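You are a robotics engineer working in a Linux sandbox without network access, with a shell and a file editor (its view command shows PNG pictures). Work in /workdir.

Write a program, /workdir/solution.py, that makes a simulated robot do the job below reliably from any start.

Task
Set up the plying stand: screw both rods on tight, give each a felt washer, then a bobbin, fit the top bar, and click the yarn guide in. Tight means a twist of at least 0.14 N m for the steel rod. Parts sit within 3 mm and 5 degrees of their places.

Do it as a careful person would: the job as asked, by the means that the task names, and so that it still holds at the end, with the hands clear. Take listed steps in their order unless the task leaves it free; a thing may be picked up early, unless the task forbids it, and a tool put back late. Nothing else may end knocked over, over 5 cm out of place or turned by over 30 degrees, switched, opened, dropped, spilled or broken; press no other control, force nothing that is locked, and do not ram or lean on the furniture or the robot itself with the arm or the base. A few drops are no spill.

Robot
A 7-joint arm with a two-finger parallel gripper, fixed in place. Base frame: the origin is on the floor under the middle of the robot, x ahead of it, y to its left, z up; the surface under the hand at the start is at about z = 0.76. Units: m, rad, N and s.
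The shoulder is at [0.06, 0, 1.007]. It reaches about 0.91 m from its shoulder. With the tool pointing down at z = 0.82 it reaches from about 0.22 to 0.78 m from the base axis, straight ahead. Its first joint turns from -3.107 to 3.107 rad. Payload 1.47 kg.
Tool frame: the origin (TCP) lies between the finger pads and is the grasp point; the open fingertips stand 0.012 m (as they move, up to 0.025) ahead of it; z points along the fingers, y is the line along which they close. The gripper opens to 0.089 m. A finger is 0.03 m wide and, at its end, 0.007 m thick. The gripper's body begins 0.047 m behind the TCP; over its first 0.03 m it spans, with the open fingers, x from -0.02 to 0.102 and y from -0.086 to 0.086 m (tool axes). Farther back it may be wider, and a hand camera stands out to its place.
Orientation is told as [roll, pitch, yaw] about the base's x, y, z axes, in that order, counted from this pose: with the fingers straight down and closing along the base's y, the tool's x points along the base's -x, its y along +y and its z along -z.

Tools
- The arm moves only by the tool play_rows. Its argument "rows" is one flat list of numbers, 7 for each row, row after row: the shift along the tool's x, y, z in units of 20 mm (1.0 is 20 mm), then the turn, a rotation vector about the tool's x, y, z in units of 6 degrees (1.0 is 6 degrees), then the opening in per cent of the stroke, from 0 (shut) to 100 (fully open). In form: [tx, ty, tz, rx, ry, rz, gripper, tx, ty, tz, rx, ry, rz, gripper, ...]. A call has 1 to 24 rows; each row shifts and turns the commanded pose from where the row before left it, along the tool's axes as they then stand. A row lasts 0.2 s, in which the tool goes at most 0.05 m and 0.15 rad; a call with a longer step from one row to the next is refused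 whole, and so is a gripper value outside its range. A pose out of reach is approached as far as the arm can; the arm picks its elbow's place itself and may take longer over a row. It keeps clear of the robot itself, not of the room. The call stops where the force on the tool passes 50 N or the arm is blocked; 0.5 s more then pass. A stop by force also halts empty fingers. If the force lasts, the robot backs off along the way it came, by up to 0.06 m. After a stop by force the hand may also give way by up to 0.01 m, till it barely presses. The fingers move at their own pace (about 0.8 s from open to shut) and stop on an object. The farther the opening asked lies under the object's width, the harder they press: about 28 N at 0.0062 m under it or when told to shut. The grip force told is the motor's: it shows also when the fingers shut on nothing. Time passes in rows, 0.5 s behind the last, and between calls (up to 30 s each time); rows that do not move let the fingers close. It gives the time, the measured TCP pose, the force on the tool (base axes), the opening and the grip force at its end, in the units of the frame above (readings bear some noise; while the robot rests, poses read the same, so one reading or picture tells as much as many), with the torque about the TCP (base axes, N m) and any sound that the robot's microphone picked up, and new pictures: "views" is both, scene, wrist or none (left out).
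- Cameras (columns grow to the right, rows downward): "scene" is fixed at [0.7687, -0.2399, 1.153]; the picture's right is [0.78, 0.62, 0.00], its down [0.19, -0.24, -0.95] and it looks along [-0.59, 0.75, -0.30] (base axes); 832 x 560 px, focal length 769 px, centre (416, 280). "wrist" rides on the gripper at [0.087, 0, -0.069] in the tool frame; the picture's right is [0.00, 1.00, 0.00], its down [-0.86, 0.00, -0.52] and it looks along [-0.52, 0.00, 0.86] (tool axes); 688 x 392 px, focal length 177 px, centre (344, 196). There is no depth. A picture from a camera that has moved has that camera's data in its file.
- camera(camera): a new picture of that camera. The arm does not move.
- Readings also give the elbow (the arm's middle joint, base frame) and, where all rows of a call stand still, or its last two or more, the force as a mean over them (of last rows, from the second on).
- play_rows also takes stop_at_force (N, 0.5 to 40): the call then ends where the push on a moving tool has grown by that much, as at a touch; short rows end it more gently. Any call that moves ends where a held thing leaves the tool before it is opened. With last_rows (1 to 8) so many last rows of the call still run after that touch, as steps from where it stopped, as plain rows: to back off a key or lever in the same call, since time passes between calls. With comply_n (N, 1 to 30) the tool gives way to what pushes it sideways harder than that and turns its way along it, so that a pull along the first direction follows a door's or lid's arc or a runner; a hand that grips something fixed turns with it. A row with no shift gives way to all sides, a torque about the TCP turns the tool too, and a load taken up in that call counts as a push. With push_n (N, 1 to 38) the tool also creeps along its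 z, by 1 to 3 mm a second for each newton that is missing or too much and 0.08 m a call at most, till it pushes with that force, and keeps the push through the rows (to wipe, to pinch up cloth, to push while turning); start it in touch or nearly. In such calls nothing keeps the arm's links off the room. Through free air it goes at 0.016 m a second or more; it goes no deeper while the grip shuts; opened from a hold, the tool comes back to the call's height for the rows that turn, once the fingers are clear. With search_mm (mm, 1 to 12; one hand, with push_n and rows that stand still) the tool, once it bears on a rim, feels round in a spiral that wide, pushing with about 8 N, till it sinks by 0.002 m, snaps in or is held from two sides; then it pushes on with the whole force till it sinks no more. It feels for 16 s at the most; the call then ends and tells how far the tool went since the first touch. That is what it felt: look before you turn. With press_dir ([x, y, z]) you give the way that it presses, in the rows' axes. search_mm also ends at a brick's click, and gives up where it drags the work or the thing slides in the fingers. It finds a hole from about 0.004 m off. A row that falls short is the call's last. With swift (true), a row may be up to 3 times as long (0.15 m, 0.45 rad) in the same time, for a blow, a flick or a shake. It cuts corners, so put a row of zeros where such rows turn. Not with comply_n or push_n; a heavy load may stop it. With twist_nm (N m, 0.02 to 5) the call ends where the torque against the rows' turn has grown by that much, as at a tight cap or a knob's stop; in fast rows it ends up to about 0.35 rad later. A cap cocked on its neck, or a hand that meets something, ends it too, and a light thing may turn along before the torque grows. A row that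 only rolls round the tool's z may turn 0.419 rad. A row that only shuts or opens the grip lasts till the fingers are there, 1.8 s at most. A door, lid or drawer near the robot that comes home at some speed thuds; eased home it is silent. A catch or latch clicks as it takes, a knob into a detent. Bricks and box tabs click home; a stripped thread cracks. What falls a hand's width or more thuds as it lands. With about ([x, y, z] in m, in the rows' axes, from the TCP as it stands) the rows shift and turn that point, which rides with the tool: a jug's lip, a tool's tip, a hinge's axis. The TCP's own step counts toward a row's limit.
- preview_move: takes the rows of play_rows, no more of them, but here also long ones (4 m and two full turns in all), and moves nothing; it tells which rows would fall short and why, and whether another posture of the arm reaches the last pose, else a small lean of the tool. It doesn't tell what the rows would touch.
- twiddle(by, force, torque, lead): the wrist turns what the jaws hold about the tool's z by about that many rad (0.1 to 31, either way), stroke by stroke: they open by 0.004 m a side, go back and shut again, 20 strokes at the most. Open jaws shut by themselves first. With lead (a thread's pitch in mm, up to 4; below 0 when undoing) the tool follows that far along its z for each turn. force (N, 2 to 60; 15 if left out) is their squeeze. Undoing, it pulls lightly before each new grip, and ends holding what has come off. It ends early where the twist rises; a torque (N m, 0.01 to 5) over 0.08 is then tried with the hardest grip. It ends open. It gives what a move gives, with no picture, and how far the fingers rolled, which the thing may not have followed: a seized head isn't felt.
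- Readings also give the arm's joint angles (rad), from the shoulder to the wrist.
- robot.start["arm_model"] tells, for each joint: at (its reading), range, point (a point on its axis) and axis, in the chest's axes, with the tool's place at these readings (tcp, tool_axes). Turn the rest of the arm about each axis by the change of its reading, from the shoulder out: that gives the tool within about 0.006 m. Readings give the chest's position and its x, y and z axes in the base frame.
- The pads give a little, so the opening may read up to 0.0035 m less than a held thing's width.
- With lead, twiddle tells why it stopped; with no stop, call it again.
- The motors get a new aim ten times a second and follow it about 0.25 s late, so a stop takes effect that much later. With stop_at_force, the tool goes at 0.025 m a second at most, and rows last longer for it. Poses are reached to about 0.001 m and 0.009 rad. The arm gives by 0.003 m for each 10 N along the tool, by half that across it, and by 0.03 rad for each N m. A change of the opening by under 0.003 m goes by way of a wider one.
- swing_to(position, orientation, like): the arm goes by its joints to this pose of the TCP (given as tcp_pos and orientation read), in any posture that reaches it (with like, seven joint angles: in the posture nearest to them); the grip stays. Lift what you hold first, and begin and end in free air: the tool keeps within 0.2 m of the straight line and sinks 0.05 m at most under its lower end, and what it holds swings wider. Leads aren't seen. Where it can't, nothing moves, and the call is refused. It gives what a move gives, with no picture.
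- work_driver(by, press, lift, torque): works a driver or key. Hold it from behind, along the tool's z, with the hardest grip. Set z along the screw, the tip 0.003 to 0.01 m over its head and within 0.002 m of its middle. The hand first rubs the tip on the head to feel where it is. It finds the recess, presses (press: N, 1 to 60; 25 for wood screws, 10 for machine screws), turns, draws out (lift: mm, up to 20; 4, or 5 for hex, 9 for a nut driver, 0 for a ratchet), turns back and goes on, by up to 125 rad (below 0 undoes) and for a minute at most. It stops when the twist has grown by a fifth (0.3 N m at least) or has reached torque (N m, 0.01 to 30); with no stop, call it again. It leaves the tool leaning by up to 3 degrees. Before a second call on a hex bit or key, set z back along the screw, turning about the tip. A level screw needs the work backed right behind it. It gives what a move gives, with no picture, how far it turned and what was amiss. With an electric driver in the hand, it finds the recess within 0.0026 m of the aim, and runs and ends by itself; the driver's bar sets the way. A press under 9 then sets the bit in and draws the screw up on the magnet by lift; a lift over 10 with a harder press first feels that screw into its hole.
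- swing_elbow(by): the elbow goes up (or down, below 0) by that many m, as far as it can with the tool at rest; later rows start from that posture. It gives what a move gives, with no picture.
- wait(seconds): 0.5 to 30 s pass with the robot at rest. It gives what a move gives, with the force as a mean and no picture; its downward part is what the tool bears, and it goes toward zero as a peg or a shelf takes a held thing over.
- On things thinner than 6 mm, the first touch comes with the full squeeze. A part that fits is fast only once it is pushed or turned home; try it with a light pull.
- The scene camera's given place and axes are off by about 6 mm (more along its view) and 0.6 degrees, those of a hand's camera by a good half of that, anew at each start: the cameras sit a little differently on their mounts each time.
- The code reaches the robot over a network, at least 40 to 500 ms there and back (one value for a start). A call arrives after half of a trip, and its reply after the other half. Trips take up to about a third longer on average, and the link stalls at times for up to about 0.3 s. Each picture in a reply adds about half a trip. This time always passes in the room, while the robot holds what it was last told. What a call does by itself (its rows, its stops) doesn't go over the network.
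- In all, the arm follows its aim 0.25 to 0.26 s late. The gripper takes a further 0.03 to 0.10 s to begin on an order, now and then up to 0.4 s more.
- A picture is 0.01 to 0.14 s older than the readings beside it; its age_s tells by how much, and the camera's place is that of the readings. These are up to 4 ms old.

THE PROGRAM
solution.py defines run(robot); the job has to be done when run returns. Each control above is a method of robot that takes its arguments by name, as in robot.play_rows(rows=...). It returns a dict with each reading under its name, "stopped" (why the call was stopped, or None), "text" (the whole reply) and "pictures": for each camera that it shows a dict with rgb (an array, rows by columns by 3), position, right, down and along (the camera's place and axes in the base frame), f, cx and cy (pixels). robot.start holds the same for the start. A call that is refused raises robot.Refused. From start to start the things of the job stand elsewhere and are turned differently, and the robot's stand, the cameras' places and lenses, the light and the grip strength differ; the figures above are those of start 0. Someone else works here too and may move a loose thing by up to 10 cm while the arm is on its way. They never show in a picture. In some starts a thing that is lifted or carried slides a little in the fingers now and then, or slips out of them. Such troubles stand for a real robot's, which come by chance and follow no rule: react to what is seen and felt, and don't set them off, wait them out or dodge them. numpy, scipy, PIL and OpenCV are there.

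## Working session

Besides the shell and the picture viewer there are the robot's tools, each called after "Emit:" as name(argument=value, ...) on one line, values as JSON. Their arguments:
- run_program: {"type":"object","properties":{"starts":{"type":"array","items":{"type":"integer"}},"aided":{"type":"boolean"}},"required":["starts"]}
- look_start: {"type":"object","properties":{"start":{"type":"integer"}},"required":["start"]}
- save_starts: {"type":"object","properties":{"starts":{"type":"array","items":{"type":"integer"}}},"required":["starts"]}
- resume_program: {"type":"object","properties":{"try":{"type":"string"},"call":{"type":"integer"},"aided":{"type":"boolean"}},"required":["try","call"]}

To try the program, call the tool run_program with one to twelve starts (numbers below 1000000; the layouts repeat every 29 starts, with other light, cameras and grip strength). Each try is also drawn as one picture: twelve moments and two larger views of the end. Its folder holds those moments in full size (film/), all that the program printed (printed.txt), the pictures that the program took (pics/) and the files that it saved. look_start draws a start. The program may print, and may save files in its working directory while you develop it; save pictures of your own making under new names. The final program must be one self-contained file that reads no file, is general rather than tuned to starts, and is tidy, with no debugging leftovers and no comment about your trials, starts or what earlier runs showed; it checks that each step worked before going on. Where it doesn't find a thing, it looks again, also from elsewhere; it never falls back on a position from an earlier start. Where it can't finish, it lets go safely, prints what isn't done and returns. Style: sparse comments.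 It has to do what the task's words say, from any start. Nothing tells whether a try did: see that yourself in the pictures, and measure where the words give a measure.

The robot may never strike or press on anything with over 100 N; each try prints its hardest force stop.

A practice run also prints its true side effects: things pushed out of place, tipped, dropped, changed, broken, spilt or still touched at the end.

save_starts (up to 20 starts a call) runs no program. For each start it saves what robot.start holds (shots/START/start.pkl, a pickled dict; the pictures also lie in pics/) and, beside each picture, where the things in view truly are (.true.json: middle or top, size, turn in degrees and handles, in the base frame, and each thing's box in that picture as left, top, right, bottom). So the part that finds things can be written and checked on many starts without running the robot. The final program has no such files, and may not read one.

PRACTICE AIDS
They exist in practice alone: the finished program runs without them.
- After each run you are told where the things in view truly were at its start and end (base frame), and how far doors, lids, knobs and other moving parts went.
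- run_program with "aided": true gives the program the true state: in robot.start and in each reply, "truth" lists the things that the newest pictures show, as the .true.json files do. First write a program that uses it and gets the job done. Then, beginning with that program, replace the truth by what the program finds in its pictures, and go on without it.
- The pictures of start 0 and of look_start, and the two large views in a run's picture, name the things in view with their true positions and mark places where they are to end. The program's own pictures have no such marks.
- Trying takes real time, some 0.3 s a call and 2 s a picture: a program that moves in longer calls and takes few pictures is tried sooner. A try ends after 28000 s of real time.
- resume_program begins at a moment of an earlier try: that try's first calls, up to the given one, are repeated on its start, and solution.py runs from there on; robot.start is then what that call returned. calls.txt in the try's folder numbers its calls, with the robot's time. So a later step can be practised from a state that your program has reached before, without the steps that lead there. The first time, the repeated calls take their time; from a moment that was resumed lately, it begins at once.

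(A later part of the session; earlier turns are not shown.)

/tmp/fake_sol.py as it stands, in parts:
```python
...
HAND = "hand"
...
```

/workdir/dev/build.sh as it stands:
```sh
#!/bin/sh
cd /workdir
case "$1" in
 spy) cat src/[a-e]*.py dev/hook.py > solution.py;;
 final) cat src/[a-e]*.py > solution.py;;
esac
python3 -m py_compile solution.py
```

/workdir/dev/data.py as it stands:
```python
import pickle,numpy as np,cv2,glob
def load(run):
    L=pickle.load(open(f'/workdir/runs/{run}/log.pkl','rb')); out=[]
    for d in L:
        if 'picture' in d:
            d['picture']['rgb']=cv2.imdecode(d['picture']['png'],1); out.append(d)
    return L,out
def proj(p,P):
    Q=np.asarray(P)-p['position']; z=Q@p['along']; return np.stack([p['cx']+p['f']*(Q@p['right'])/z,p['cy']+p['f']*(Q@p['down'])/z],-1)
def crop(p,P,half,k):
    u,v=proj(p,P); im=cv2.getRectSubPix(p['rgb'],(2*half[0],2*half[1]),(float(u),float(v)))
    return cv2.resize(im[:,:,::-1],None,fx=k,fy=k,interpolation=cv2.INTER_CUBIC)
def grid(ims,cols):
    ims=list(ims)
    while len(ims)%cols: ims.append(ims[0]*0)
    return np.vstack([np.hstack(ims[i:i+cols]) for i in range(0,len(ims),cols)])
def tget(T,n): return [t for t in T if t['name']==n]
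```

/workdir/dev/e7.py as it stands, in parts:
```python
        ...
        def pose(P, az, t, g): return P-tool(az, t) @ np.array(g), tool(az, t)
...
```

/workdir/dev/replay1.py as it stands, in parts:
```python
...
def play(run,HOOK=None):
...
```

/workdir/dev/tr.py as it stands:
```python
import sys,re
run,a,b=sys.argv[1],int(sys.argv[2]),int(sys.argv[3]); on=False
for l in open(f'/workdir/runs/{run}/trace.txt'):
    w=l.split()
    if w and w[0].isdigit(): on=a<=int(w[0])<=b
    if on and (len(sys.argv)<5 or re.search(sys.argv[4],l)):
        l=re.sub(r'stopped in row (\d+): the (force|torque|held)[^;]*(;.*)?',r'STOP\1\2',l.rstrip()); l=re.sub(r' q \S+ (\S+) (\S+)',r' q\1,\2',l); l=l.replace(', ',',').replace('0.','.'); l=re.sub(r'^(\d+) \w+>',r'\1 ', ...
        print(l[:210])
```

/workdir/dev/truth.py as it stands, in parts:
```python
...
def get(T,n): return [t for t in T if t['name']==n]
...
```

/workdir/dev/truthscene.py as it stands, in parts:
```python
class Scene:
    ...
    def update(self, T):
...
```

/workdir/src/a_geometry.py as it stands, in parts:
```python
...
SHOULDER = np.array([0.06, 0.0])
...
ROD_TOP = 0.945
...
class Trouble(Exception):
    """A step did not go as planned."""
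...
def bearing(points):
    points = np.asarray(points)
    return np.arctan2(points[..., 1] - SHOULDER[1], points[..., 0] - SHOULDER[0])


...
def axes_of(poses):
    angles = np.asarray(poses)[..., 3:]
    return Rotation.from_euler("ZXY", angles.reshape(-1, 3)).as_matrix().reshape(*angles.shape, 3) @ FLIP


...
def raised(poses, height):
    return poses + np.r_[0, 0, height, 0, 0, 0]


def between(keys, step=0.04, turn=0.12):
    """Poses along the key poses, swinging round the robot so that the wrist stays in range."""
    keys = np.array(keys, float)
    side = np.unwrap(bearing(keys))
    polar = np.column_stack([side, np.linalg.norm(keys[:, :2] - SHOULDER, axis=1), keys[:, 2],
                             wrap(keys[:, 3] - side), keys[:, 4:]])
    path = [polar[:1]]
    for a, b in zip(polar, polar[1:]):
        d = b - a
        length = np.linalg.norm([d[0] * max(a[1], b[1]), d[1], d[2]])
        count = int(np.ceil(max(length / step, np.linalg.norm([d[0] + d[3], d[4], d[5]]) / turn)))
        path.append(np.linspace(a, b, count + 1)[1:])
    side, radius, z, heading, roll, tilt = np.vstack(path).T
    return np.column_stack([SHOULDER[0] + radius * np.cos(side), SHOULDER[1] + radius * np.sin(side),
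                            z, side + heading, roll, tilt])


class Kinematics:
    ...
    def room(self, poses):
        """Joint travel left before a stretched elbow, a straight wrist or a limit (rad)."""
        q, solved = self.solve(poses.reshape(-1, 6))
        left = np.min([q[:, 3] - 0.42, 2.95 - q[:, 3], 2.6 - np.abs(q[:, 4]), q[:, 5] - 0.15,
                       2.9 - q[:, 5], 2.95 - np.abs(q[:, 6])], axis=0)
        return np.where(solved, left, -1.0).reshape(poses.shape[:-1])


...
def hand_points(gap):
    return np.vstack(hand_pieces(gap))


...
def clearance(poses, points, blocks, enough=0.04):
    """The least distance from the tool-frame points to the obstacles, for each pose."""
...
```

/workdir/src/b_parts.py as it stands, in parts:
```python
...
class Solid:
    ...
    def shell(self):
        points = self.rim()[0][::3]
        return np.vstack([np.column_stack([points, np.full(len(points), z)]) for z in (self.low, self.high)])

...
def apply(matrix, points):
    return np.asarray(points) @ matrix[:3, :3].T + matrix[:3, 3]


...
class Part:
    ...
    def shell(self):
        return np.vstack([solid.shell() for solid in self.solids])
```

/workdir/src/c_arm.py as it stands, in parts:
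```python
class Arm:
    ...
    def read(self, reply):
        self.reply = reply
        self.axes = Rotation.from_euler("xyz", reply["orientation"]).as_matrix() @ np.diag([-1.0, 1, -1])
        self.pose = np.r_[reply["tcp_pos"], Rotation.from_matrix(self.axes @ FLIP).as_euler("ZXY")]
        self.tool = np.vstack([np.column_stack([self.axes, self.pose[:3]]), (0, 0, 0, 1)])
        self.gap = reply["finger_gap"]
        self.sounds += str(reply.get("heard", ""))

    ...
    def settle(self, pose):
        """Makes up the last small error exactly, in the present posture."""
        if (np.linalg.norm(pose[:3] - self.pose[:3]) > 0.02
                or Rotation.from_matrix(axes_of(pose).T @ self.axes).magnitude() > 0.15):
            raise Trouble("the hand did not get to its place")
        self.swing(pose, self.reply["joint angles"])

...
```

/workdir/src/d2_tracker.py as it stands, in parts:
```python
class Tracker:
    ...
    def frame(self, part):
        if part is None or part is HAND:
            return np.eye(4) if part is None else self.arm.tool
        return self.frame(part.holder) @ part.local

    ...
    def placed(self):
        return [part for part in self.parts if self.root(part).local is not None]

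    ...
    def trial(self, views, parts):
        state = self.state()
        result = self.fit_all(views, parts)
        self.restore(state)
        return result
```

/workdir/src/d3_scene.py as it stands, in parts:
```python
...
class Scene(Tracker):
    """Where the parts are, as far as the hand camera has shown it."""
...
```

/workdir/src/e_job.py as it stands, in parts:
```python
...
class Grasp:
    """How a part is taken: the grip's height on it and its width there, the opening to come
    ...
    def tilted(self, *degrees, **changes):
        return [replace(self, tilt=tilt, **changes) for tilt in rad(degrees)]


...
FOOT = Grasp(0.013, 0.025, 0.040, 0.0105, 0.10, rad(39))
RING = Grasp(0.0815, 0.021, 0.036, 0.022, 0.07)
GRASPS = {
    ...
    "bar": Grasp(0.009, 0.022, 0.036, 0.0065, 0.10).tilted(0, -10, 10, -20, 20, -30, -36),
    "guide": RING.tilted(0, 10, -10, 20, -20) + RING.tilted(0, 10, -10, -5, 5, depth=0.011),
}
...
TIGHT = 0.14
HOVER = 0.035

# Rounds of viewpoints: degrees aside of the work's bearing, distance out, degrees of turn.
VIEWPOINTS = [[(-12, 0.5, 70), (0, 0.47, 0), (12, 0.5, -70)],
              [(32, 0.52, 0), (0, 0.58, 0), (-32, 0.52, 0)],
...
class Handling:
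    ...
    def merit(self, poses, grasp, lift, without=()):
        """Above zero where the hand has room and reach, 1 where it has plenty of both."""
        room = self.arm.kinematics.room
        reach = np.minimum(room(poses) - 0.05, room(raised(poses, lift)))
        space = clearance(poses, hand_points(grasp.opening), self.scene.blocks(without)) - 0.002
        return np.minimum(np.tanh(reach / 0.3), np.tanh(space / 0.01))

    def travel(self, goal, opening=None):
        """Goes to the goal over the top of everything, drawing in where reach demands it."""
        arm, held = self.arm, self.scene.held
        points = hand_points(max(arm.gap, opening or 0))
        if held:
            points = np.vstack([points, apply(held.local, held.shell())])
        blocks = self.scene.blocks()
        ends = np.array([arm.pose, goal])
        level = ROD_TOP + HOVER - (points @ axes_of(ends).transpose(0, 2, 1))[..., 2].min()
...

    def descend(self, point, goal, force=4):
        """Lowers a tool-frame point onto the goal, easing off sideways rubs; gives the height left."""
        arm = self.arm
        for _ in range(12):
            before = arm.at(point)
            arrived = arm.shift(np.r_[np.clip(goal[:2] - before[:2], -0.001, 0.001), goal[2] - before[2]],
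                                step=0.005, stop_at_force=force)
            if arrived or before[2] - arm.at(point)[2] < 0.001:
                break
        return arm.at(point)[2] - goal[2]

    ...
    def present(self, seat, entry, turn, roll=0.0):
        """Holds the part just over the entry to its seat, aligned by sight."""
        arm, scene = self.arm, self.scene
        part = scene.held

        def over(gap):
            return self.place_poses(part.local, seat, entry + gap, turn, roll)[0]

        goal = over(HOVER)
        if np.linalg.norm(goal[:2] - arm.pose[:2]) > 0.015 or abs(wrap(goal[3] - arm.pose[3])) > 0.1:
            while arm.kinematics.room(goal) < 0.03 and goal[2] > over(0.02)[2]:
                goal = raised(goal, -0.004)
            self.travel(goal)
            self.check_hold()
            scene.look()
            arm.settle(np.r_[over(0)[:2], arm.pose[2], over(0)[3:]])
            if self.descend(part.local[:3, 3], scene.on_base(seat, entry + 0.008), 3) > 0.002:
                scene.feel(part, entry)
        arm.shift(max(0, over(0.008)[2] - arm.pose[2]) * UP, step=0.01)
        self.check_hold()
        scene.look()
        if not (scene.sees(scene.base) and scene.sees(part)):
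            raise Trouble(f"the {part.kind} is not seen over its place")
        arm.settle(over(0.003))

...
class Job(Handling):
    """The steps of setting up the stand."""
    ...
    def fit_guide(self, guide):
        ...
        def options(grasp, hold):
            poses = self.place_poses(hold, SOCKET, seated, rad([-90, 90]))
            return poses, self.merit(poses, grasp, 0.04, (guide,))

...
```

```bash
cd /workdir && export OMP_NUM_THREADS=1 && python3 - <<'E'
s=open('/workdir/src/e_job.py').read()
a=s.index('    def travel('); b=s.index('    def descend(')
s=s[:a]+'''    def highest(self, pose, level):
        """The pose raised towards level, as far as the arm reaches."""
        ladder = np.linspace(pose, raised(pose, max(0, level - pose[2])), 24)
        return ladder[max(0, np.cumprod(self.arm.kinematics.room(ladder) > 0.03).sum() - 1)]

    def travel(self, goal, opening=None):
        """Goes to the goal over the top of everything, or round it where reach demands that."""
        arm, held = self.arm, self.scene.held
        points = hand_points(max(arm.gap, opening or 0))
        if held:
            points = np.vstack([points, apply(held.local, held.shell())])
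        level = ROD_TOP + HOVER - (points @ axes_of([arm.pose, goal]).transpose(0, 2, 1))[..., 2].min()
        tops = np.array([self.highest(arm.pose, level), self.highest(goal, level)])
        best, route, blocks = 0.003, None, self.scene.blocks()
        for limit, aside in DETOURS:
            steps = swung(tops, aside * (tops[:, 2] < level - 0.01))
            vias = swung(steps, 0, limit)
            vias[:, 2] = np.maximum(vias[:, 2], level)
            vias[:, 4:] *= bool(held) or limit > 0.8
            keys = [tops[0], steps[0], *vias, steps[1], tops[1]]
            path = between(keys, step=0.015)
            if arm.kinematics.room(path)[1:].min(initial=1) > 0:
                space = clearance(path, points, blocks, 0.025).min()
                if space > best + 0.001:
                    best, route = space, keys
                if space > 0.02:
                    break
        if route is None:
            raise Trouble("no free way for the hand")
        clear = arm.play(between([arm.pose, *route[:3]]))
        arm.opening = opening or arm.opening
        if not (clear and arm.play(between([arm.pose, *route[3:], goal]))):
            raise Trouble("the arm was stopped on its way")
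        arm.settle(goal)

'''+s[b:]
s=s.replace('''HOVER = 0.035
''','''HOVER = 0.035

# Ways across: how far out they may run, and by what angle they step aside at the ends.
DETOURS = [(0.9, 0), (0.62, 0), (0.54, 0), (0.46, 0), (0.58, 0.12), (0.58, -0.12), (0.58, 0.22), (0.58, -0.22)]''')
s=s.replace('''            while arm.kinematics.room(goal) < 0.03 and goal[2] > over(0.02)[2]:
                goal = raised(goal, -0.004)
            self.travel(goal)''','''            self.travel(self.highest(over(0.015), goal[2]))''')
s=s.replace('RING = Grasp(0.0815, 0.021, 0.036,','RING = Grasp(0.0815, 0.021, 0.031,')
s=s.replace('RING.tilted(0, 10, -10, 20, -20) + RING.tilted(0, 10, -10, -5, 5, depth=0.011)','RING.tilted(10, -10, 20, -20) + RING.tilted(10, -10, 0, -5, 5, -8, depth=0.011)')
s=s.replace('''return poses, self.merit(poses, grasp, 0.04, (guide,))''','''return poses, np.tanh(2 * self.merit(poses, grasp, 0.07, (guide,)))''')
open('/workdir/src/e_job.py','w').write(s)
s=open('/workdir/src/a_geometry.py').read()
s=s.replace('''def between(keys''','''def swung(poses, angles, limit=np.inf):
    """The poses swung round the robot by these angles, and drawn in to a distance of limit."""
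    side = bearing(poses) + angles
    radius = np.minimum(limit, np.linalg.norm(poses[:, :2] - SHOULDER, axis=1))
    return np.column_stack([SHOULDER[0] + radius * np.cos(side), SHOULDER[1] + radius * np.sin(side),
                            poses[:, 2], poses[:, 3] + angles, poses[:, 4:]])


def between(keys''')
s=s.replace('''count = int(np.ceil(max(length / step, np.linalg.norm([d[0] + d[3], d[4], d[5]]) / turn)))''','''count = int(np.ceil(max(length / step, np.linalg.norm([d[0] + d[3], d[4], d[5]]) / turn) - 1e-6))''')
open('/workdir/src/a_geometry.py','w').write(s)
E
cat > dev/hook.py <<'E'


import pickle as _pickle, traceback as _tb, sys as _sys, time as _time
_NAMES = dict(base='plying stand base', rod='steel rod', washer='felt washer', bobbin='plying bobbin', bar='top bar', guide='yarn guide', board='parts board')
class _Spy:
    def __init__(s, robot):
        s.r, s.log, s.start, s.Refused, s.job, s.n, s.truth = robot, [], robot.start, robot.Refused, None, 0, None
        s.lines = open('trace.txt', 'w'); s.note('start', {}, robot.start)
    def dump(s):
        sc = s.job.scene; ix = lambda h: h if h is None or h is HAND else sc.parts.index(h)
        return sc.mount, sc.spread.astype('f4'), [(ix(q.holder), q.local) for q in sc.parts]
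    def note(s, name, kw, d):
        stack = [f.name for f in _tb.extract_stack()[:-2] if f.name not in ('run', '_run', '<module>', 'call', 'play', 'wrapped', 'look2', 'snap') and 'solution' in f.filename]
        e = {k: v for k, v in d.items() if k != 'pictures'}; e.update(call=name, n=s.n, stack=stack, kw={k: v for k, v in kw.items() if k != 'rows'})
        if s.job: e['pose'] = s.job.arm.pose; e['gap'] = s.job.arm.gap; e['opening'] = s.job.arm.opening
        for cam, p in (d.get('pictures') or {}).items():
            p = dict(p); p['png'] = cv2.imencode('.png', p.pop('rgb'))[1]; e['picture' if cam == 'wrist' and name == 'camera' else cam] = p
            if s.job: e['state'] = s.dump()
            s.truth = d.get('truth')
        s.log.append(e)
        if 'tcp_pos' in d:
            known = ('time', 'tcp_pos', 'orientation', 'ft_', 'finger_gap', 'gripper_force', 'joint', 'elbow', 'chest', 'mean f')
            extra = [l[:70] for l in d['text'].split('\n') if l and not l.startswith(known)]
            print(s.n, '>'.join(stack[-3:]), 't%.0f' % d['time'], d['tcp_pos'], d['orientation'], 'F', d['ft_force'], d['ft_torque'][2], 'gap', d['finger_gap'], 'q', d['joint angles'][2], d['joint angles'][3], d['joint angles'][6], *extra, file=s.lines, flush=True)
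        else: print(s.n, '>'.join(stack[-3:]), name, file=s.lines, flush=True)
        s.n += 1
    def __getattr__(s, name):
        def call(**kw):
            try: d = getattr(s.r, name)(**kw)
            except s.r.Refused as e:
                print(s.n, 'REFUSED', name, e, file=s.lines, flush=True); s.n += 1; raise
            s.note(name, kw, d); return d
        return call
_run, _init, _print, _look = run, Job.__init__, print, Scene.look
def run(robot):
    spy = _Spy(robot)
    def init(self, r): _init(self, r); spy.job = self
    def say(*a, **k):
        if 'file' in k: return _print(*a, **k)
        _print('   ##', *a, file=spy.lines, flush=True)
        if not str(a[0]).startswith('  '): _print(*a)
    def look2(sc):
        before = sc.held.local if sc.held else None
        try: _look(sc)
        finally:
            spy.log[-1]['after'] = spy.dump(); out = []
            for p in sc.placed():
                c = apply(sc.frame(p), (0, 0, dict(base=.019, board=.015).get(p.kind, p.height/2)))
                if p is sc.held or p is sc.base and np.linalg.norm(c-sc.arm.pose[:3]) < .25 or np.linalg.norm((c-sc.arm.pose[:3])[:2]) < .03:
                    ts = [t for t in spy.truth or [] if t['name'] == _NAMES[p.kind]]
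                    out += [p.kind+'H'*(p is sc.held), '%.2f' % sc.trial([sc.view], [p])[0]]
                    if ts: out.append(str((1000*min((c-t['centre'] for t in ts), key=np.linalg.norm)).round(1)))
                    if p is sc.held: out.append('moved %s' % (1000*(p.local-before)[:3, 3]).round(1))
            say('  ', *out)
    Job.__init__ = init; Scene.look = look2; globals()['print'] = say
    try: _run(spy)
    except Exception: say(_tb.format_exc()[-900:])
    finally: _pickle.dump(spy.log, open('log.pkl', 'wb'))
E
(python3 dev/fake.py 0 2 6 19 > /tmp/o1 2>&1 &  python3 dev/fake.py 3 26 11 21 > /tmp/o2 2>&1; wait; cat /tmp/o1 /tmp/o2 | sort -n); dev/build.sh spy
```

```text
0 side 42 rod0 rod-12 was0 was0 bob-12 bob-20 bar0 gui10s OK sim 443 cpu 14
2 side 49 rod0 rod0 was0 was0 bob-20 bob-12 bar0 gui-10 OK sim 444 cpu 10
3 side 53 rod-20 rod-12 was-20 was0 bob-20 bob-12 bar-30 gui10 OK sim 536 cpu 18
6 side 46 rod-12 rod-20 was0 was0 bob-12 bob-12 bar0 gui-5s OK sim 477 cpu 10
11 side 41 rod-20 rod-28 was-12 was-12 bob-20 bob-20 bar-10 gui-10s OK sim 581 cpu 12
19 side 38 rod0 rod0 was0 was0 bob-12 bob0 bar0 gui10 OK sim 448 cpu 10
21 side 32 rod-20 rod-28 was-20 was-12 bob-20 bob-12 bar-10 gui20 OK sim 546 cpu 12
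26 side 45 rod-12 rod-12 was-12 was-12 bob-20 bob-20 bar0 gui-10s OK sim 583 cpu 13
```

```bash
cd /workdir && sed -i 's/np.tanh(2 \* self.merit(poses, grasp, 0.07/np.tanh(3 * self.merit(poses, grasp, 0.07/' src/e_job.py && dev/build.sh spy
```

```text
(no output)
```

Emit:
run_program(starts=[0,27,11], aided=true)

```text
start 0: the program ran to its end; ended at 602 s after 314 calls; force stops 0; side effects: none; picture: runs/014_start0/film.png
truly, at the start (base frame, m): plying stand base middle [0.309, 0.428, 0.779], turned 140.0 degrees; felt washer middle [0.522, 0.374, 0.789], turned -62.0 degrees; plying bobbin middle [0.373, 0.239, 0.81], turned -178.0 degrees; felt washer middle [0.554, 0.313, 0.789], turned -62.0 degrees; plying bobbin middle [0.486, 0.592, 0.81], turned -112.0 degrees; top bar middle [0.225, 0.605, 0.767], turned -135.0 degrees; steel rod middle [0.577, 0.398, 0.856], turned -62.0 degrees; steel rod middle [0.605, 0.345, 0.856], turned -62.0 degrees; yarn guide middle [0.485, 0.315, 0.81], turned -62.0 degrees; parts board middle [0.538, 0.343, 0.775], turned -62.0 degrees
truly, at the end (base frame, m): plying stand base middle [0.309, 0.428, 0.779], turned 140.0 degrees; felt washer middle [0.337, 0.384, 0.808], turned -91.0 degrees; plying bobbin middle [0.336, 0.383, 0.861], turned -175.0 degrees; plying bobbin middle [0.261, 0.447, 0.861], turned -34.0 degrees; top bar middle [0.299, 0.415, 0.931], turned 140.0 degrees; steel rod middle [0.26, 0.447, 0.867], turned 53.0 degrees; steel rod middle [0.337, 0.383, 0.867], turned 180.0 degrees; yarn guide middle [0.332, 0.455, 0.821], turned -40.0 degrees; parts board middle [0.538, 0.343, 0.775], turned -62.0 degrees; ball winder crank middle [0.728, 0.347, 0.823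], turned to 0.0 degrees (shut 0.0, open 360.0)
truly, parts that move: ball winder crank turns from 0 (shut) to 360 (open) degrees: 0 at the start, 0 to 0 on the way, 0 at the end; ball winder chuck turns from 0 (shut) to 360 (open) degrees: 0 at the start, 0 to 0 on the way, 0 at the end; ball winder guide arm turns from 0 (shut) to 75 (open) degrees: 0 at the start, 0 to 0 on the way, 0 at the end
The plying stand is set up.

start 27: the program ran to its end; ended at 703 s after 355 calls; force stops 0; side effects: none; picture: runs/014_start27/film.png
truly, at the start (base frame, m): plying stand base middle [0.456, 0.519, 0.779], turned 25.0 degrees; felt washer middle [0.596, 0.291, 0.789], turned -52.0 degrees; plying bobbin middle [0.262, 0.612, 0.81], turned -59.0 degrees; felt washer middle [0.639, 0.237, 0.789], turned -52.0 degrees; plying bobbin middle [0.568, 0.42, 0.81], turned -173.0 degrees; top bar middle [0.231, 0.537, 0.767], turned -49.0 degrees; steel rod middle [0.645, 0.325, 0.856], turned -52.0 degrees; steel rod middle [0.683, 0.278, 0.856], turned -52.0 degrees; yarn guide middle [0.57, 0.227, 0.81], turned -52.0 degrees
truly, at the end (base frame, m): plying stand base middle [0.456, 0.519, 0.779], turned 25.0 degrees; plying bobbin middle [0.405, 0.512, 0.861], turned -179.0 degrees; plying bobbin middle [0.495, 0.555, 0.861], turned 109.0 degrees; top bar middle [0.45, 0.534, 0.931], turned -155.0 degrees; steel rod middle [0.495, 0.555, 0.867], turned 105.0 degrees; steel rod middle [0.404, 0.512, 0.867], turned 126.0 degrees; yarn guide middle [0.472, 0.486, 0.821], turned -155.0 degrees; parts board middle [0.617, 0.264, 0.775], turned -52.0 degrees
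truly, parts that move: ball winder crank turns from 0 (shut) to 360 (open) degrees: 0 at the start, 0 to 0 on the way, 0 at the end; ball winder chuck turns from 0 (shut) to 360 (open) degrees: 0 at the start, 0 to 0 on the way, 0 at the end; ball winder guide arm turns from 0 (shut) to 75 (open) degrees: 0 at the start, 0 to 0 on the way, 0 at the end
The plying stand is set up.

start 11: the program ran to its end; ended at 814 s after 396 calls; force stops 0; side effects: none; picture: runs/014_start11/film.png
truly, at the start (base frame, m): plying stand base middle [0.55, 0.472, 0.779], turned -44.0 degrees; felt washer middle [0.677, 0.305, 0.789], turned -43.0 degrees; plying bobbin middle [0.37, 0.514, 0.81], turned 127.0 degrees; felt washer middle [0.727, 0.258, 0.789], turned -43.0 degrees; plying bobbin middle [0.416, 0.605, 0.81], turned 105.0 degrees; top bar middle [0.425, 0.359, 0.767], turned -162.0 degrees; steel rod middle [0.721, 0.346, 0.856], turned -43.0 degrees; steel rod middle [0.765, 0.305, 0.856], turned -43.0 degrees; yarn guide middle [0.661, 0.238, 0.81], turned -43.0 degrees; parts board middle [0.702, 0.282, 0.775], turned -43.0 degrees
truly, at the end (base frame, m): plying stand base middle [0.55, 0.472, 0.779], turned -44.0 degrees; plying bobbin middle [0.597, 0.449, 0.861], turned -148.0 degrees; plying bobbin middle [0.525, 0.518, 0.861], turned 175.0 degrees; top bar middle [0.56, 0.484, 0.931], turned 136.0 degrees; steel rod middle [0.597, 0.449, 0.867], turned 66.0 degrees; steel rod middle [0.525, 0.518, 0.867], turned 54.0 degrees; yarn guide middle [0.66, 0.238, 0.81], turned -43.0 degrees; parts board middle [0.701, 0.282, 0.775], turned -43.0 degrees
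truly, parts that move: ball winder crank turns from 0 (shut) to 360 (open) degrees: 0 at the start, 0 to 0 on the way, 0 at the end; ball winder chuck turns from 0 (shut) to 360 (open) degrees: 0 at the start, 0 to 0 on the way, 0 at the end; ball winder guide arm turns from 0 (shut) to 75 (open) degrees: 0 at the start, 0 to 0 on the way, 0 at the end
Trouble with the yarn guide: the guide is not seen over its place.
Trouble with the yarn guide: the guide is not seen over its place.
Trouble with the yarn guide: the guide is not seen over its place.
Trouble with the yarn guide: the guide is not seen over its place.
Not done: the yarn guide
```

```bash
cd /workdir; cat > dev/looks.py <<'E'
import sys,re
for run in sys.argv[1].split(','):
    last=''
    for l in open(f'/workdir/runs/{run}/trace.txt'):
        if l.startswith('   ##'):
            t=re.sub(r'\s+',' ',l[5:]).replace('[ ','[').replace('0.','.').replace(' ]',']')
            if len(sys.argv)<3 or re.search(sys.argv[2],last+t): print(last,t)
        elif l[0].isdigit(): last=' '.join(l.split()[:1]+l.split()[1].split('>')[-2:-1])
E
python3 dev/looks.py 014_start27 'H|check'; python3 dev/looks.py 014_start11 'guide|bar'; python3 - <<'E'
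import sys; sys.path[:0]=['/workdir/dev']
from data import *
L,P=load('014_start11')
cv2.imwrite('v/a.png',grid([d['picture']['rgb'][:,:,::-1] for d in P if 'fit_guide' in d['stack']][:4],2))
E
```

```text
19 present  base .86 [1.3 .6 .] rodH .79 [.3 .6 .5] moved [-1.4 .7 -.2] 
23 present  base .85 [1.1 .6 .] rodH .79 [. .8 -.] moved [-.5 .2 .2] 
133 present  base .85 [1.4 -.5 .] rodH .81 [.7 -.4 .1] moved [-1.7 .7 -.7] 
137 present  base .81 [1. -.5 .] rodH .75 [.2 . -.5] moved [-.4 -.2 .1] 
229 present  base .85 [1.4 .3 .] rod .72 [.9 -. -.1] washerH .82 [.5 .2 -.6] moved [-.4 .4 .6] 
233 present  base .86 [1.4 .3 .] rod .76 [.9 -.1 -.1] washerH .78 [.7 -.1 -.9] moved [-.4 .1 .1] 
238 check_seat  base .84 [1.5 .1 .] rod .00 [1. -.2 -.1] washer .92 [1.3 . .8] 
251 present  base .85 [1.4 .2 .] rod .75 [1.3 .6 -.1] washerH .72 [.1 .3 .2] moved [-1.4 .4 -.3] 
255 present  base .83 [1.2 .1 .] rod .76 [1.1 .5 -.1] washerH .72 [-.1 .5 .2] moved [-.4 . .3] 
259 check_seat  base .79 [1. .3 .] rod .00 [1. .8 -.1] washer .89 [1.2 .8 .9] 
273 present  bobbinH .86 [.6 -.3 -.9] moved [.4 .5 .7] rod .00 [1. -.2 -.] washer .91 [1.5 .5 .4] 
277 present  bobbinH .85 [.6 -.5 -.9] moved [-. -. -.1] rod .00 [1. -.1 -.] washer .89 [1.6 .6 .4] 
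284 check_seat  base .83 [1.8 .2 .] bobbin .83 [1.2 .1 -.5] rod .00 [1.3 . -.] washer .00 [1.8 .7 .4] 
299 present  bobbinH .72 [1.4 -.2 .] moved [-1.6 .2 -.6] rod .00 [.5 1.1 -.1] washer .90 [.8 1.1 .2] 
303 present  bobbinH .72 [.7 .4 .3] moved [-. -.1 .1] rod .00 [.8 .5 -.1] washer .93 [1.2 .5 .3] 
309 check_seat  base .78 [.4 -.1 -.] bobbin .79 [.4 .4 .7] rod .00 [.4 .2 -.1] washer .00 [.8 .2 .3] 
322 present  base .84 [1.3 -. -.] barH .87 [.4 -.2 -.6] moved [.5 .5 .1] 
326 present  base .84 [1.3 -.1 -.] barH .86 [.4 .2 -.9] moved [. . .1] 
331 check_seat  base .79 [1.5 -. -.] bar .65 [.8 -.5 -.5] 
344 present  base .70 [1.4 -.4 -.] guideH .80 [.9 -.8 .8] moved [.4 -.4 .2] 
348 present  base .61 [1.4 -.7 -.] guideH .72 [.6 -.3 -.4] moved [-.1 -.4 .1] 
343 reach_round  base .66 [-1.2 .3 .] bar .95 [-.8 -.2 -.] 
346 reach_round  base .42 [-1.2 -.3 .] bar .93 [-.5 -.2 -.] 
353 present  base .87 [-1.2 . .] barH .77 [-.8 -.1 .6] moved [-. .4 -.4] 
357 present  base .86 [-1.1 .2 .] barH .78 [-.7 -. -.3] moved [-. . .2] 
363 check_seat  base .85 [-1.1 -.1 .] bar .64 [-.2 -. -.1] 
367 reach_round  guide .88 [-.5 -.1 -.1] 
370 reach_round  guide .88 [-.4 -.2 -.1] 
377 present  base .84 [-1.2 .4 .] guideH .00 [-.1 -.1 -.3] moved [. . .] 
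381 present  base .80 [-1. .2 .] guideH .00 [-.7 -.4 -.4] moved [. . .] 
381 present  Trouble with the yarn guide: the guide is not seen over its place. 
383 present  base .81 [-1. .2 .] guideH .00 [-.7 -.4 .5] moved [. . .] 
383 present  Trouble with the yarn guide: the guide is not seen over its place. 
385 present  base .84 [-1. .2 .] guideH .00 [-.7 -.4 .5] moved [. . .] 
385 present  Trouble with the yarn guide: the guide is not seen over its place. 
387 present  base .82 [-1. .2 .] guideH .00 [-.7 -.4 .5] moved [. . .] 
387 present  Trouble with the yarn guide: the guide is not seen over its place. 
396 settle  Not done: the yarn guide 
```

View /workdir/v/a.png

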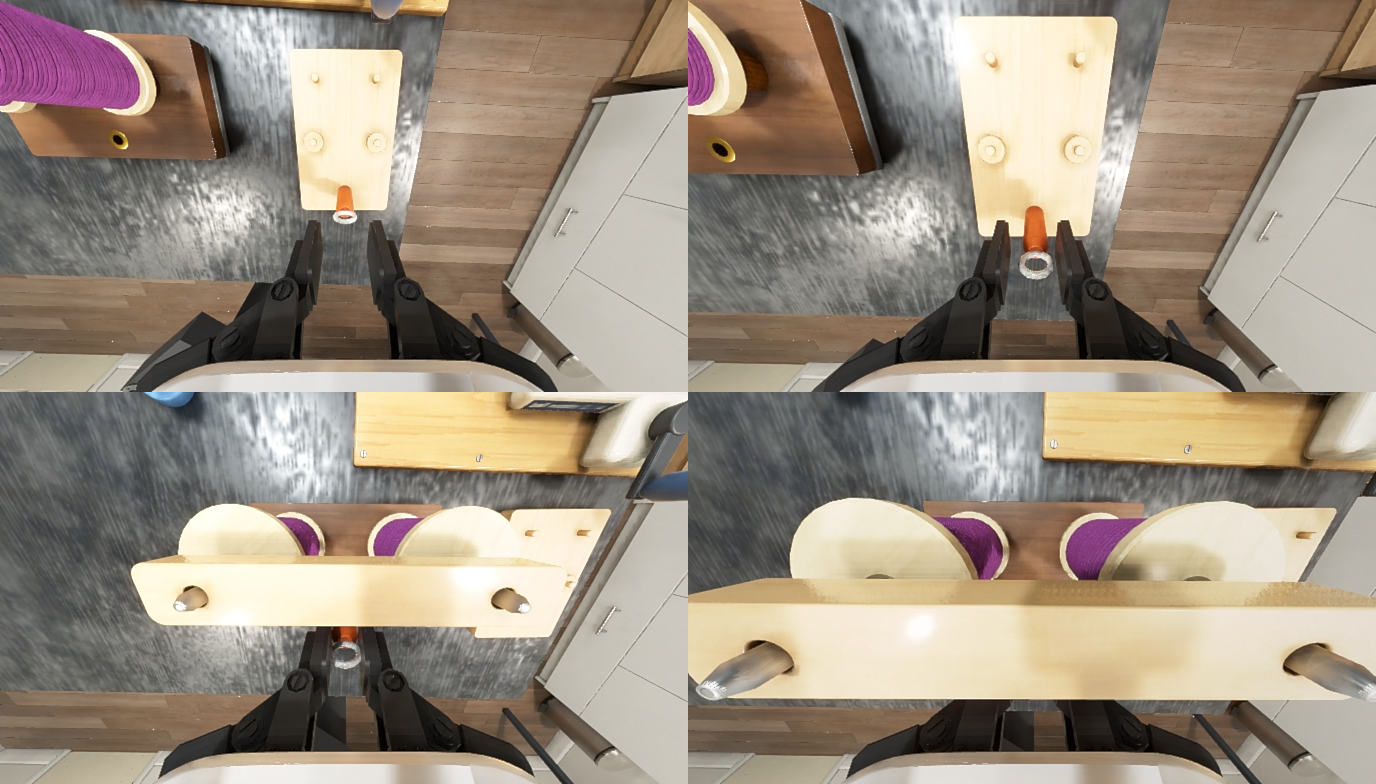

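```bash
cd /workdir && ls -la --time-style=full-iso runs/014_start*/{trace.txt,solution.py,film.png} | awk '{print $7,$9}'; python3 dev/tr.py 014_start0 0 24 | cut -c1-110; python3 dev/tight.py 2>&1 | tail -3; cat dev/tight.py
```

```text
00:00:00.000000000 runs/014_start0/film.png
18:24:27.836588724 runs/014_start0/solution.py
18:35:49.197962781 runs/014_start0/trace.txt
00:00:00.000000000 runs/014_start11/film.png
18:24:27.969296050 runs/014_start11/solution.py
18:39:12.065967775 runs/014_start11/trace.txt
00:00:00.000000000 runs/014_start27/film.png
18:24:27.594692893 runs/014_start27/solution.py
18:37:23.397965100 runs/014_start27/trace.txt
0  t0 [.1748,.3803,1.0253] [.0,.0,.0] F [.4,-.2,-.7] .01 gap .089 q2.155,-1.862
1 swing t2 [.4953,.2467,1.1001] [.0,.347,-1.407] F [-.5,.5,-.2] .02 gap .089 q1.714,-1.433
2 survey camera
3 swing t5 [.4106,.3126,1.0995] [.003,.354,-2.416] F [.1,-.4,-.1] .02 gap .089 q2.091,-.003
4 survey camera
5 swing t8 [.3559,.4032,1.0994] [.002,.349,2.857] F [-.4,1.0,-.4] -.01 gap .089 q1.714,1.438
6 survey camera
7 reach_round>travel t24 [.6055,.3452,.986] [.001,.002,2.487] F [-.9,-.3,.6] -.01 gap .0301 q1.07,1.185
8 settle>swing t25 [.6045,.3459,.9838] [.001,.002,2.489] F [-.1,.1,-1.0] .0 gap .0301 q1.08,1.187
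9 reach_round>look camera
   ##    rod .83 [-.4  .9 -.1]
10 settle>swing t27 [.6046,.3458,.984] [.001,.002,2.487] F [.3,.1,.1] -.01 gap .0301 q1.079,1.187
11 descend>shift t31 [.6045,.3455,.9059] [.001,.002,2.489] F [1.2,-.5,.1] .04 gap .0301 q1.279,1.182
12 reach_round>look camera
   ##    rod .78 [-.2  1.  -.1]
13 shut>grip t34 [.6043,.3455,.9057] [.001,.002,2.487] F [.5,-.3,.1] .0 gap .0097 q1.281,1.182
14 pick>shift t35 [.6042,.3451,.935] [.001,.002,2.489] F [.2,.3,-1.2] .01 gap .0097 q1.223,1.183
15 present>travel t37 [.5831,.3313,1.1078] [.003,.002,2.487] F [.6,-.3,-1.7] .02 gap .0097 q.602,1.197
16 present>travel t43 [.4094,.384,1.1068] [.002,.007,-.946] F [-.2,.2,-1.8] .01 gap .0097 q1.454,-1.332
17 present>travel t47 [.339,.3852,.9616] [.005,.002,.241] F [-.5,-1.8,-1.7] -.01 gap .0097 q2.028,-2.435
18 settle>swing t48 [.3371,.3833,.9614] [-.003,-.002,.248] F [-.1,.2,-2.2] -.03 gap .0097 q2.035,-2.435
19 present>look camera
   ##    base .81 [-.6 -.9  . ] rodH .82 [ .7 -.5 -.1] moved [ 1.  -.9  .7]
20 settle>swing t50 [.3374,.3831,.9619] [.005,.003,.248] F [.0,.3,-1.4] -.03 gap .0097 q2.037,-2.443
21 descend>shift t52 [.3373,.3834,.9339] [.005,.003,.248] F [-.5,.5,-.8] .01 gap .0097 q2.086,-2.433
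22 present>shift t53 [.3374,.3834,.9342] [.005,.003,.248] F [.4,-.1,-1.3] -.01 gap .0097 q2.086,-2.433
23 present>look camera
   ##    base .81 [-.4 -.7  . ] rodH .80 [ .8 -.  -1.3] moved [-.3  .  -.1]
24 settle>swing t55 [.3375,.3833,.9294] [.005,.003,.248] F [.8,-.3,-.8] -.01 gap .0097 q2.093,-2.431
import sys,pickle,numpy as np
for run in sys.argv[1:]:
    L=pickle.load(open(f'/workdir/runs/{run}/log.pkl','rb')); out=''; prev=None; rest=[]; n=0
    for d in L:
        if 'tighten' not in d['stack'] or 'tcp_pos' not in d: continue
        rods=[t for t in d['truth'] if t['name']=='steel rod' and abs(t['centre'][2]-.867)<.002]
        if not rods: continue
        t=min(rods,key=lambda t:np.linalg.norm(np.subtract(t['centre'],d['tcp_pos'])[:2])); b=[t for t in d['truth'] if t['name']=='plying stand base'][0]
        tw=d['ft_torque'][2]+np.cross(np.subtract(d['tcp_pos'],t['centre'])*[1,1,0],d['ft_force'])[2]
        if 'rest' in d['stack']: rest.append(tw); continue
        if rest: out+=' %d@%d'%(round(100*np.mean(rest)),prev); rest=[]
        if 'grip' in d['stack'] and d['finger_gap']<.03:
            n+=1
            if n>5: break
            out+='\n    g%.0fN y%d b%d:'%(d['gripper_force'],t['yaw'],b['yaw'])
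        if 'sweep' in d['stack'] and d['finger_gap']<.03: rest=[tw]; prev=t['yaw']
    print(run,out)
```

Emit:
run_program(starts=[11,21,22,2,26,6], aided=true)

```text
start 11: the program ran to its end; ended at 793 s after 399 calls; force stops 0; side effects: none; picture: runs/015_start11/film.png
truly, at the start (base frame, m): plying stand base middle [0.55, 0.472, 0.779], turned -44.0 degrees; felt washer middle [0.677, 0.305, 0.789], turned -43.0 degrees; plying bobbin middle [0.37, 0.514, 0.81], turned 127.0 degrees; felt washer middle [0.727, 0.258, 0.789], turned -43.0 degrees; plying bobbin middle [0.416, 0.605, 0.81], turned 105.0 degrees; top bar middle [0.425, 0.359, 0.767], turned -162.0 degrees; steel rod middle [0.721, 0.346, 0.856], turned -43.0 degrees; steel rod middle [0.765, 0.305, 0.856], turned -43.0 degrees; yarn guide middle [0.661, 0.238, 0.81], turned -43.0 degrees; parts board middle [0.702, 0.282, 0.775], turned -43.0 degrees
truly, at the end (base frame, m): plying stand base middle [0.549, 0.471, 0.779], turned -44.0 degrees; plying bobbin middle [0.596, 0.448, 0.861], turned 157.0 degrees; plying bobbin middle [0.525, 0.518, 0.861], turned 175.0 degrees; top bar middle [0.425, 0.358, 0.767], turned -162.0 degrees; steel rod middle [0.596, 0.448, 0.867], turned 59.0 degrees; steel rod middle [0.524, 0.518, 0.867], turned 50.0 degrees; yarn guide middle [0.661, 0.238, 0.81], turned -43.0 degrees; parts board middle [0.702, 0.282, 0.775], turned -43.0 degrees
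truly, parts that move: ball winder crank turns from 0 (shut) to 360 (open) degrees: 0 at the start, 0 to 0 on the way, 0 at the end; ball winder chuck turns from 0 (shut) to 360 (open) degrees: 0 at the start, 0 to 0 on the way, 0 at the end; ball winder guide arm turns from 0 (shut) to 75 (open) degrees: 0 at the start, 0 to 0 on the way, 0 at the end
Trouble with the top bar: the arm was stopped on its way.
Trouble with the top bar: the hand did not get to its place.
Trouble with the top bar: the hand did not get to its place.
Trouble with the top bar: the hand did not get to its place.
Not done: the top bar, the yarn guide

start 21: the program ran to its end; ended at 687 s after 394 calls; force stops 0; side effects: none; picture: runs/015_start21/film.png
truly, at the start (base frame, m): plying stand base middle [0.613, 0.384, 0.779], turned -123.0 degrees; felt washer middle [0.695, 0.258, 0.789], turned -47.0 degrees; plying bobbin middle [0.405, 0.41, 0.81], turned -166.0 degrees; felt washer middle [0.742, 0.207, 0.789], turned -47.0 degrees; plying bobbin middle [0.48, 0.494, 0.81], turned -74.0 degrees; top bar middle [0.26, 0.569, 0.767], turned -47.0 degrees; steel rod middle [0.742, 0.295, 0.856], turned -47.0 degrees; steel rod middle [0.783, 0.252, 0.856], turned -47.0 degrees; yarn guide middle [0.675, 0.192, 0.81], turned -47.0 degrees; parts board middle [0.718, 0.233, 0.775], turned -47.0 degrees
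truly, at the end (base frame, m): plying stand base middle [0.613, 0.385, 0.779], turned -123.0 degrees; felt washer middle [0.655, 0.417, 0.808], turned 21.0 degrees; plying bobbin middle [0.402, 0.506, 0.789], turned 177.0 degrees; felt washer middle [0.6, 0.334, 0.808], turned 91.0 degrees; plying bobbin middle [0.48, 0.494, 0.81], turned -74.0 degrees; top bar middle [0.26, 0.569, 0.767], turned -47.0 degrees; steel rod middle [0.654, 0.418, 0.867], turned 38.0 degrees; steel rod middle [0.6, 0.334, 0.867], turned 56.0 degrees; yarn guide middle [0.675, 0.192, 0.81], turned -47.0 degrees; parts board middle [0.718, 0.233, 0.775], turned -47.0 degrees
truly, parts that move: ball winder crank turns from 0 (shut) to 360 (open) degrees: 0 at the start, 0 to 0 on the way, 0 at the end; ball winder chuck turns from 0 (shut) to 360 (open) degrees: 0 at the start, 0 to 0 on the way, 0 at the end; ball winder guide arm turns from 0 (shut) to 75 (open) degrees: 0 at the start, 0 to 0 on the way, 0 at the end
Trouble with a bobbin: the arm was stopped on its way.
Giving up: it found no way there; nothing moved.
Not done: a bobbin, a bobbin, the top bar, the yarn guide

start 22: the program ran to its end; ended at 600 s after 346 calls; force stops 0; side effects: none; picture: runs/015_start22/film.png
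truly, at the start (base frame, m): plying stand base middle [0.409, 0.435, 0.779], turned -136.0 degrees; felt washer middle [0.466, 0.309, 0.789], turned -61.0 degrees; plying bobbin middle [0.335, 0.559, 0.81], turned 149.0 degrees; felt washer middle [0.499, 0.249, 0.789], turned -61.0 degrees; plying bobbin middle [0.264, 0.329, 0.81], turned -22.0 degrees; top bar middle [0.155, 0.608, 0.767], turned 98.0 degrees; steel rod middle [0.521, 0.334, 0.856], turned -61.0 degrees; steel rod middle [0.55, 0.282, 0.856], turned -61.0 degrees; yarn guide middle [0.43, 0.25, 0.81], turned -61.0 degrees; parts board middle [0.483, 0.279, 0.775], turned -61.0 degrees
truly, at the end (base frame, m): plying stand base middle [0.409, 0.434, 0.779], turned -137.0 degrees; felt washer middle [0.456, 0.456, 0.808], turned -168.0 degrees; plying bobbin middle [0.383, 0.388, 0.861], turned -165.0 degrees; felt washer middle [0.383, 0.389, 0.808], turned -30.0 degrees; plying bobbin middle [0.457, 0.457, 0.861], turned 29.0 degrees; top bar middle [0.42, 0.423, 0.931], turned 43.0 degrees; steel rod middle [0.383, 0.388, 0.867], turned 162.0 degrees; steel rod middle [0.457, 0.457, 0.867], turned 119.0 degrees; yarn guide middle [0.385, 0.461, 0.821], turned 43.0 degrees; parts board middle [0.482, 0.279, 0.775], turned -61.0 degrees; ball winder crank middle [0.693, 0.311, 0.823], turned to 0.0 degrees (shut 0.0, open 360.0)
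truly, parts that move: ball winder crank turns from 0 (shut) to 360 (open) degrees: 0 at the start, 0 to 0 on the way, 0 at the end; ball winder chuck turns from 0 (shut) to 360 (open) degrees: 0 at the start, 0 to 0 on the way, 0 at the end; ball winder guide arm turns from 0 (shut) to 75 (open) degrees: 0 at the start, 0 to 0 on the way, 0 at the end
The plying stand is set up.

start 2: the program ran to its end; ended at 643 s after 383 calls; force stops 0; side effects: none; picture: runs/015_start2/film.png
truly, at the start (base frame, m): plying stand base middle [0.335, 0.431, 0.779], turned -32.0 degrees; felt washer middle [0.457, 0.31, 0.789], turned -50.0 degrees; plying bobbin middle [0.361, 0.656, 0.81], turned 22.0 degrees; felt washer middle [0.502, 0.258, 0.789], turned -50.0 degrees; plying bobbin middle [0.412, 0.574, 0.81], turned 135.0 degrees; top bar middle [0.159, 0.582, 0.767], turned 103.0 degrees; steel rod middle [0.506, 0.346, 0.856], turned -50.0 degrees; steel rod middle [0.545, 0.3, 0.856], turned -50.0 degrees; yarn guide middle [0.433, 0.245, 0.81], turned -50.0 degrees; parts board middle [0.479, 0.284, 0.775], turned -50.0 degrees
truly, at the end (base frame, m): plying stand base middle [0.335, 0.43, 0.779], turned -32.0 degrees; plying bobbin middle [0.385, 0.416, 0.861], turned 69.0 degrees; plying bobbin middle [0.301, 0.469, 0.861], turned -10.0 degrees; top bar middle [0.344, 0.443, 0.931], turned -32.0 degrees; steel rod middle [0.385, 0.416, 0.867], turned -7.0 degrees; steel rod middle [0.301, 0.47, 0.867], turned 6.0 degrees; yarn guide middle [0.315, 0.399, 0.821], turned -43.0 degrees; parts board middle [0.479, 0.284, 0.775], turned -50.0 degrees; ball winder crank middle [0.657, 0.417, 0.823], turned to 0.0 degrees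 (shut 0.0, open 360.0)
truly, parts that move: ball winder crank turns from 0 (shut) to 360 (open) degrees: 0 at the start, 0 to 0 on the way, 0 at the end; ball winder chuck turns from 0 (shut) to 360 (open) degrees: 0 at the start, 0 to 0 on the way, 0 at the end; ball winder guide arm turns from 0 (shut) to 75 (open) degrees: 0 at the start, 0 to 0 on the way, 0 at the end
Trouble with a bobbin: the bobbin slipped out of the fingers.
Trouble with the yarn guide: the guide does not click.
The plying stand is set up.

start 26: the program ran to its end; ended at 69 s after 36 calls; force stops 0; side effects: none; picture: runs/015_start26/film.png
truly, at the start (base frame, m): plying stand base middle [0.563, 0.486, 0.779], turned 132.0 degrees; felt washer middle [0.51, 0.289, 0.789], turned -39.0 degrees; plying bobbin middle [0.41, 0.398, 0.81], turned 88.0 degrees; felt washer middle [0.563, 0.245, 0.789], turned -39.0 degrees; plying bobbin middle [0.384, 0.548, 0.81], turned -34.0 degrees; top bar middle [0.222, 0.616, 0.767], turned -134.0 degrees; steel rod middle [0.551, 0.332, 0.856], turned -39.0 degrees; steel rod middle [0.598, 0.295, 0.856], turned -39.0 degrees; yarn guide middle [0.499, 0.22, 0.81], turned -39.0 degrees; parts board middle [0.537, 0.267, 0.775], turned -39.0 degrees; ball winder crank middle [0.764, 0.382, 0.823], turned to 0.0 degrees (shut 0.0, open 360.0)
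truly, at the end (base frame, m): plying stand base middle [0.563, 0.486, 0.779], turned 132.0 degrees; felt washer middle [0.51, 0.289, 0.789], turned -39.0 degrees; plying bobbin middle [0.41, 0.398, 0.81], turned 88.0 degrees; felt washer middle [0.563, 0.245, 0.789], turned -39.0 degrees; plying bobbin middle [0.384, 0.548, 0.81], turned -34.0 degrees; top bar middle [0.222, 0.616, 0.767], turned -134.0 degrees; steel rod middle [0.551, 0.332, 0.856], turned -29.0 degrees; steel rod middle [0.598, 0.295, 0.856], turned -39.0 degrees; yarn guide middle [0.499, 0.22, 0.81], turned -39.0 degrees; parts board middle [0.537, 0.267, 0.775], turned -39.0 degrees
truly, parts that move: ball winder crank turns from 0 (shut) to 360 (open) degrees: 0 at the start, 0 to 0 on the way, 0 at the end; ball winder chuck turns from 0 (shut) to 360 (open) degrees: 0 at the start, 0 to 0 on the way, 0 at the end; ball winder guide arm turns from 0 (shut) to 75 (open) degrees: 0 at the start, 0 to 0 on the way, 0 at the end
Trouble with a rod: the rod slipped out of the fingers.
Giving up: it found no way there; nothing moved.
Not done: a rod, a rod, a felt washer, a felt washer, a bobbin, a bobbin, the top bar, the yarn guide

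start 6: the program ran to its end; ended at 649 s after 351 calls; force stops 0; side effects: none; picture: runs/015_start6/film.png
truly, at the start (base frame, m): plying stand base middle [0.504, 0.504, 0.779], turned 130.0 degrees; felt washer middle [0.612, 0.345, 0.789], turned -29.0 degrees; plying bobbin middle [0.394, 0.405, 0.81], turned -134.0 degrees; felt washer middle [0.672, 0.311, 0.789], turned -29.0 degrees; plying bobbin middle [0.325, 0.646, 0.81], turned 95.0 degrees; top bar middle [0.286, 0.518, 0.767], turned 135.0 degrees; steel rod middle [0.645, 0.395, 0.856], turned -29.0 degrees; steel rod middle [0.698, 0.365, 0.856], turned -29.0 degrees; yarn guide middle [0.613, 0.275, 0.81], turned -29.0 degrees
truly, at the end (base frame, m): plying stand base middle [0.505, 0.504, 0.779], turned 131.0 degrees; plying bobbin middle [0.524, 0.456, 0.861], turned 0.0 degrees; plying bobbin middle [0.459, 0.531, 0.861], turned 115.0 degrees; top bar middle [0.492, 0.494, 0.931], turned 131.0 degrees; steel rod middle [0.525, 0.456, 0.867], turned 132.0 degrees; steel rod middle [0.46, 0.532, 0.867], turned 102.0 degrees; yarn guide middle [0.532, 0.528, 0.821], turned -49.0 degrees; parts board middle [0.642, 0.328, 0.775], turned -29.0 degrees
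truly, parts that move: ball winder crank turns from 0 (shut) to 360 (open) degrees: 0 at the start, 0 to 0 on the way, 0 at the end; ball winder chuck turns from 0 (shut) to 360 (open) degrees: 0 at the start, 0 to 0 on the way, 0 at the end; ball winder guide arm turns from 0 (shut) to 75 (open) degrees: 0 at the start, 0 to 0 on the way, 0 at the end
The plying stand is set up.
```

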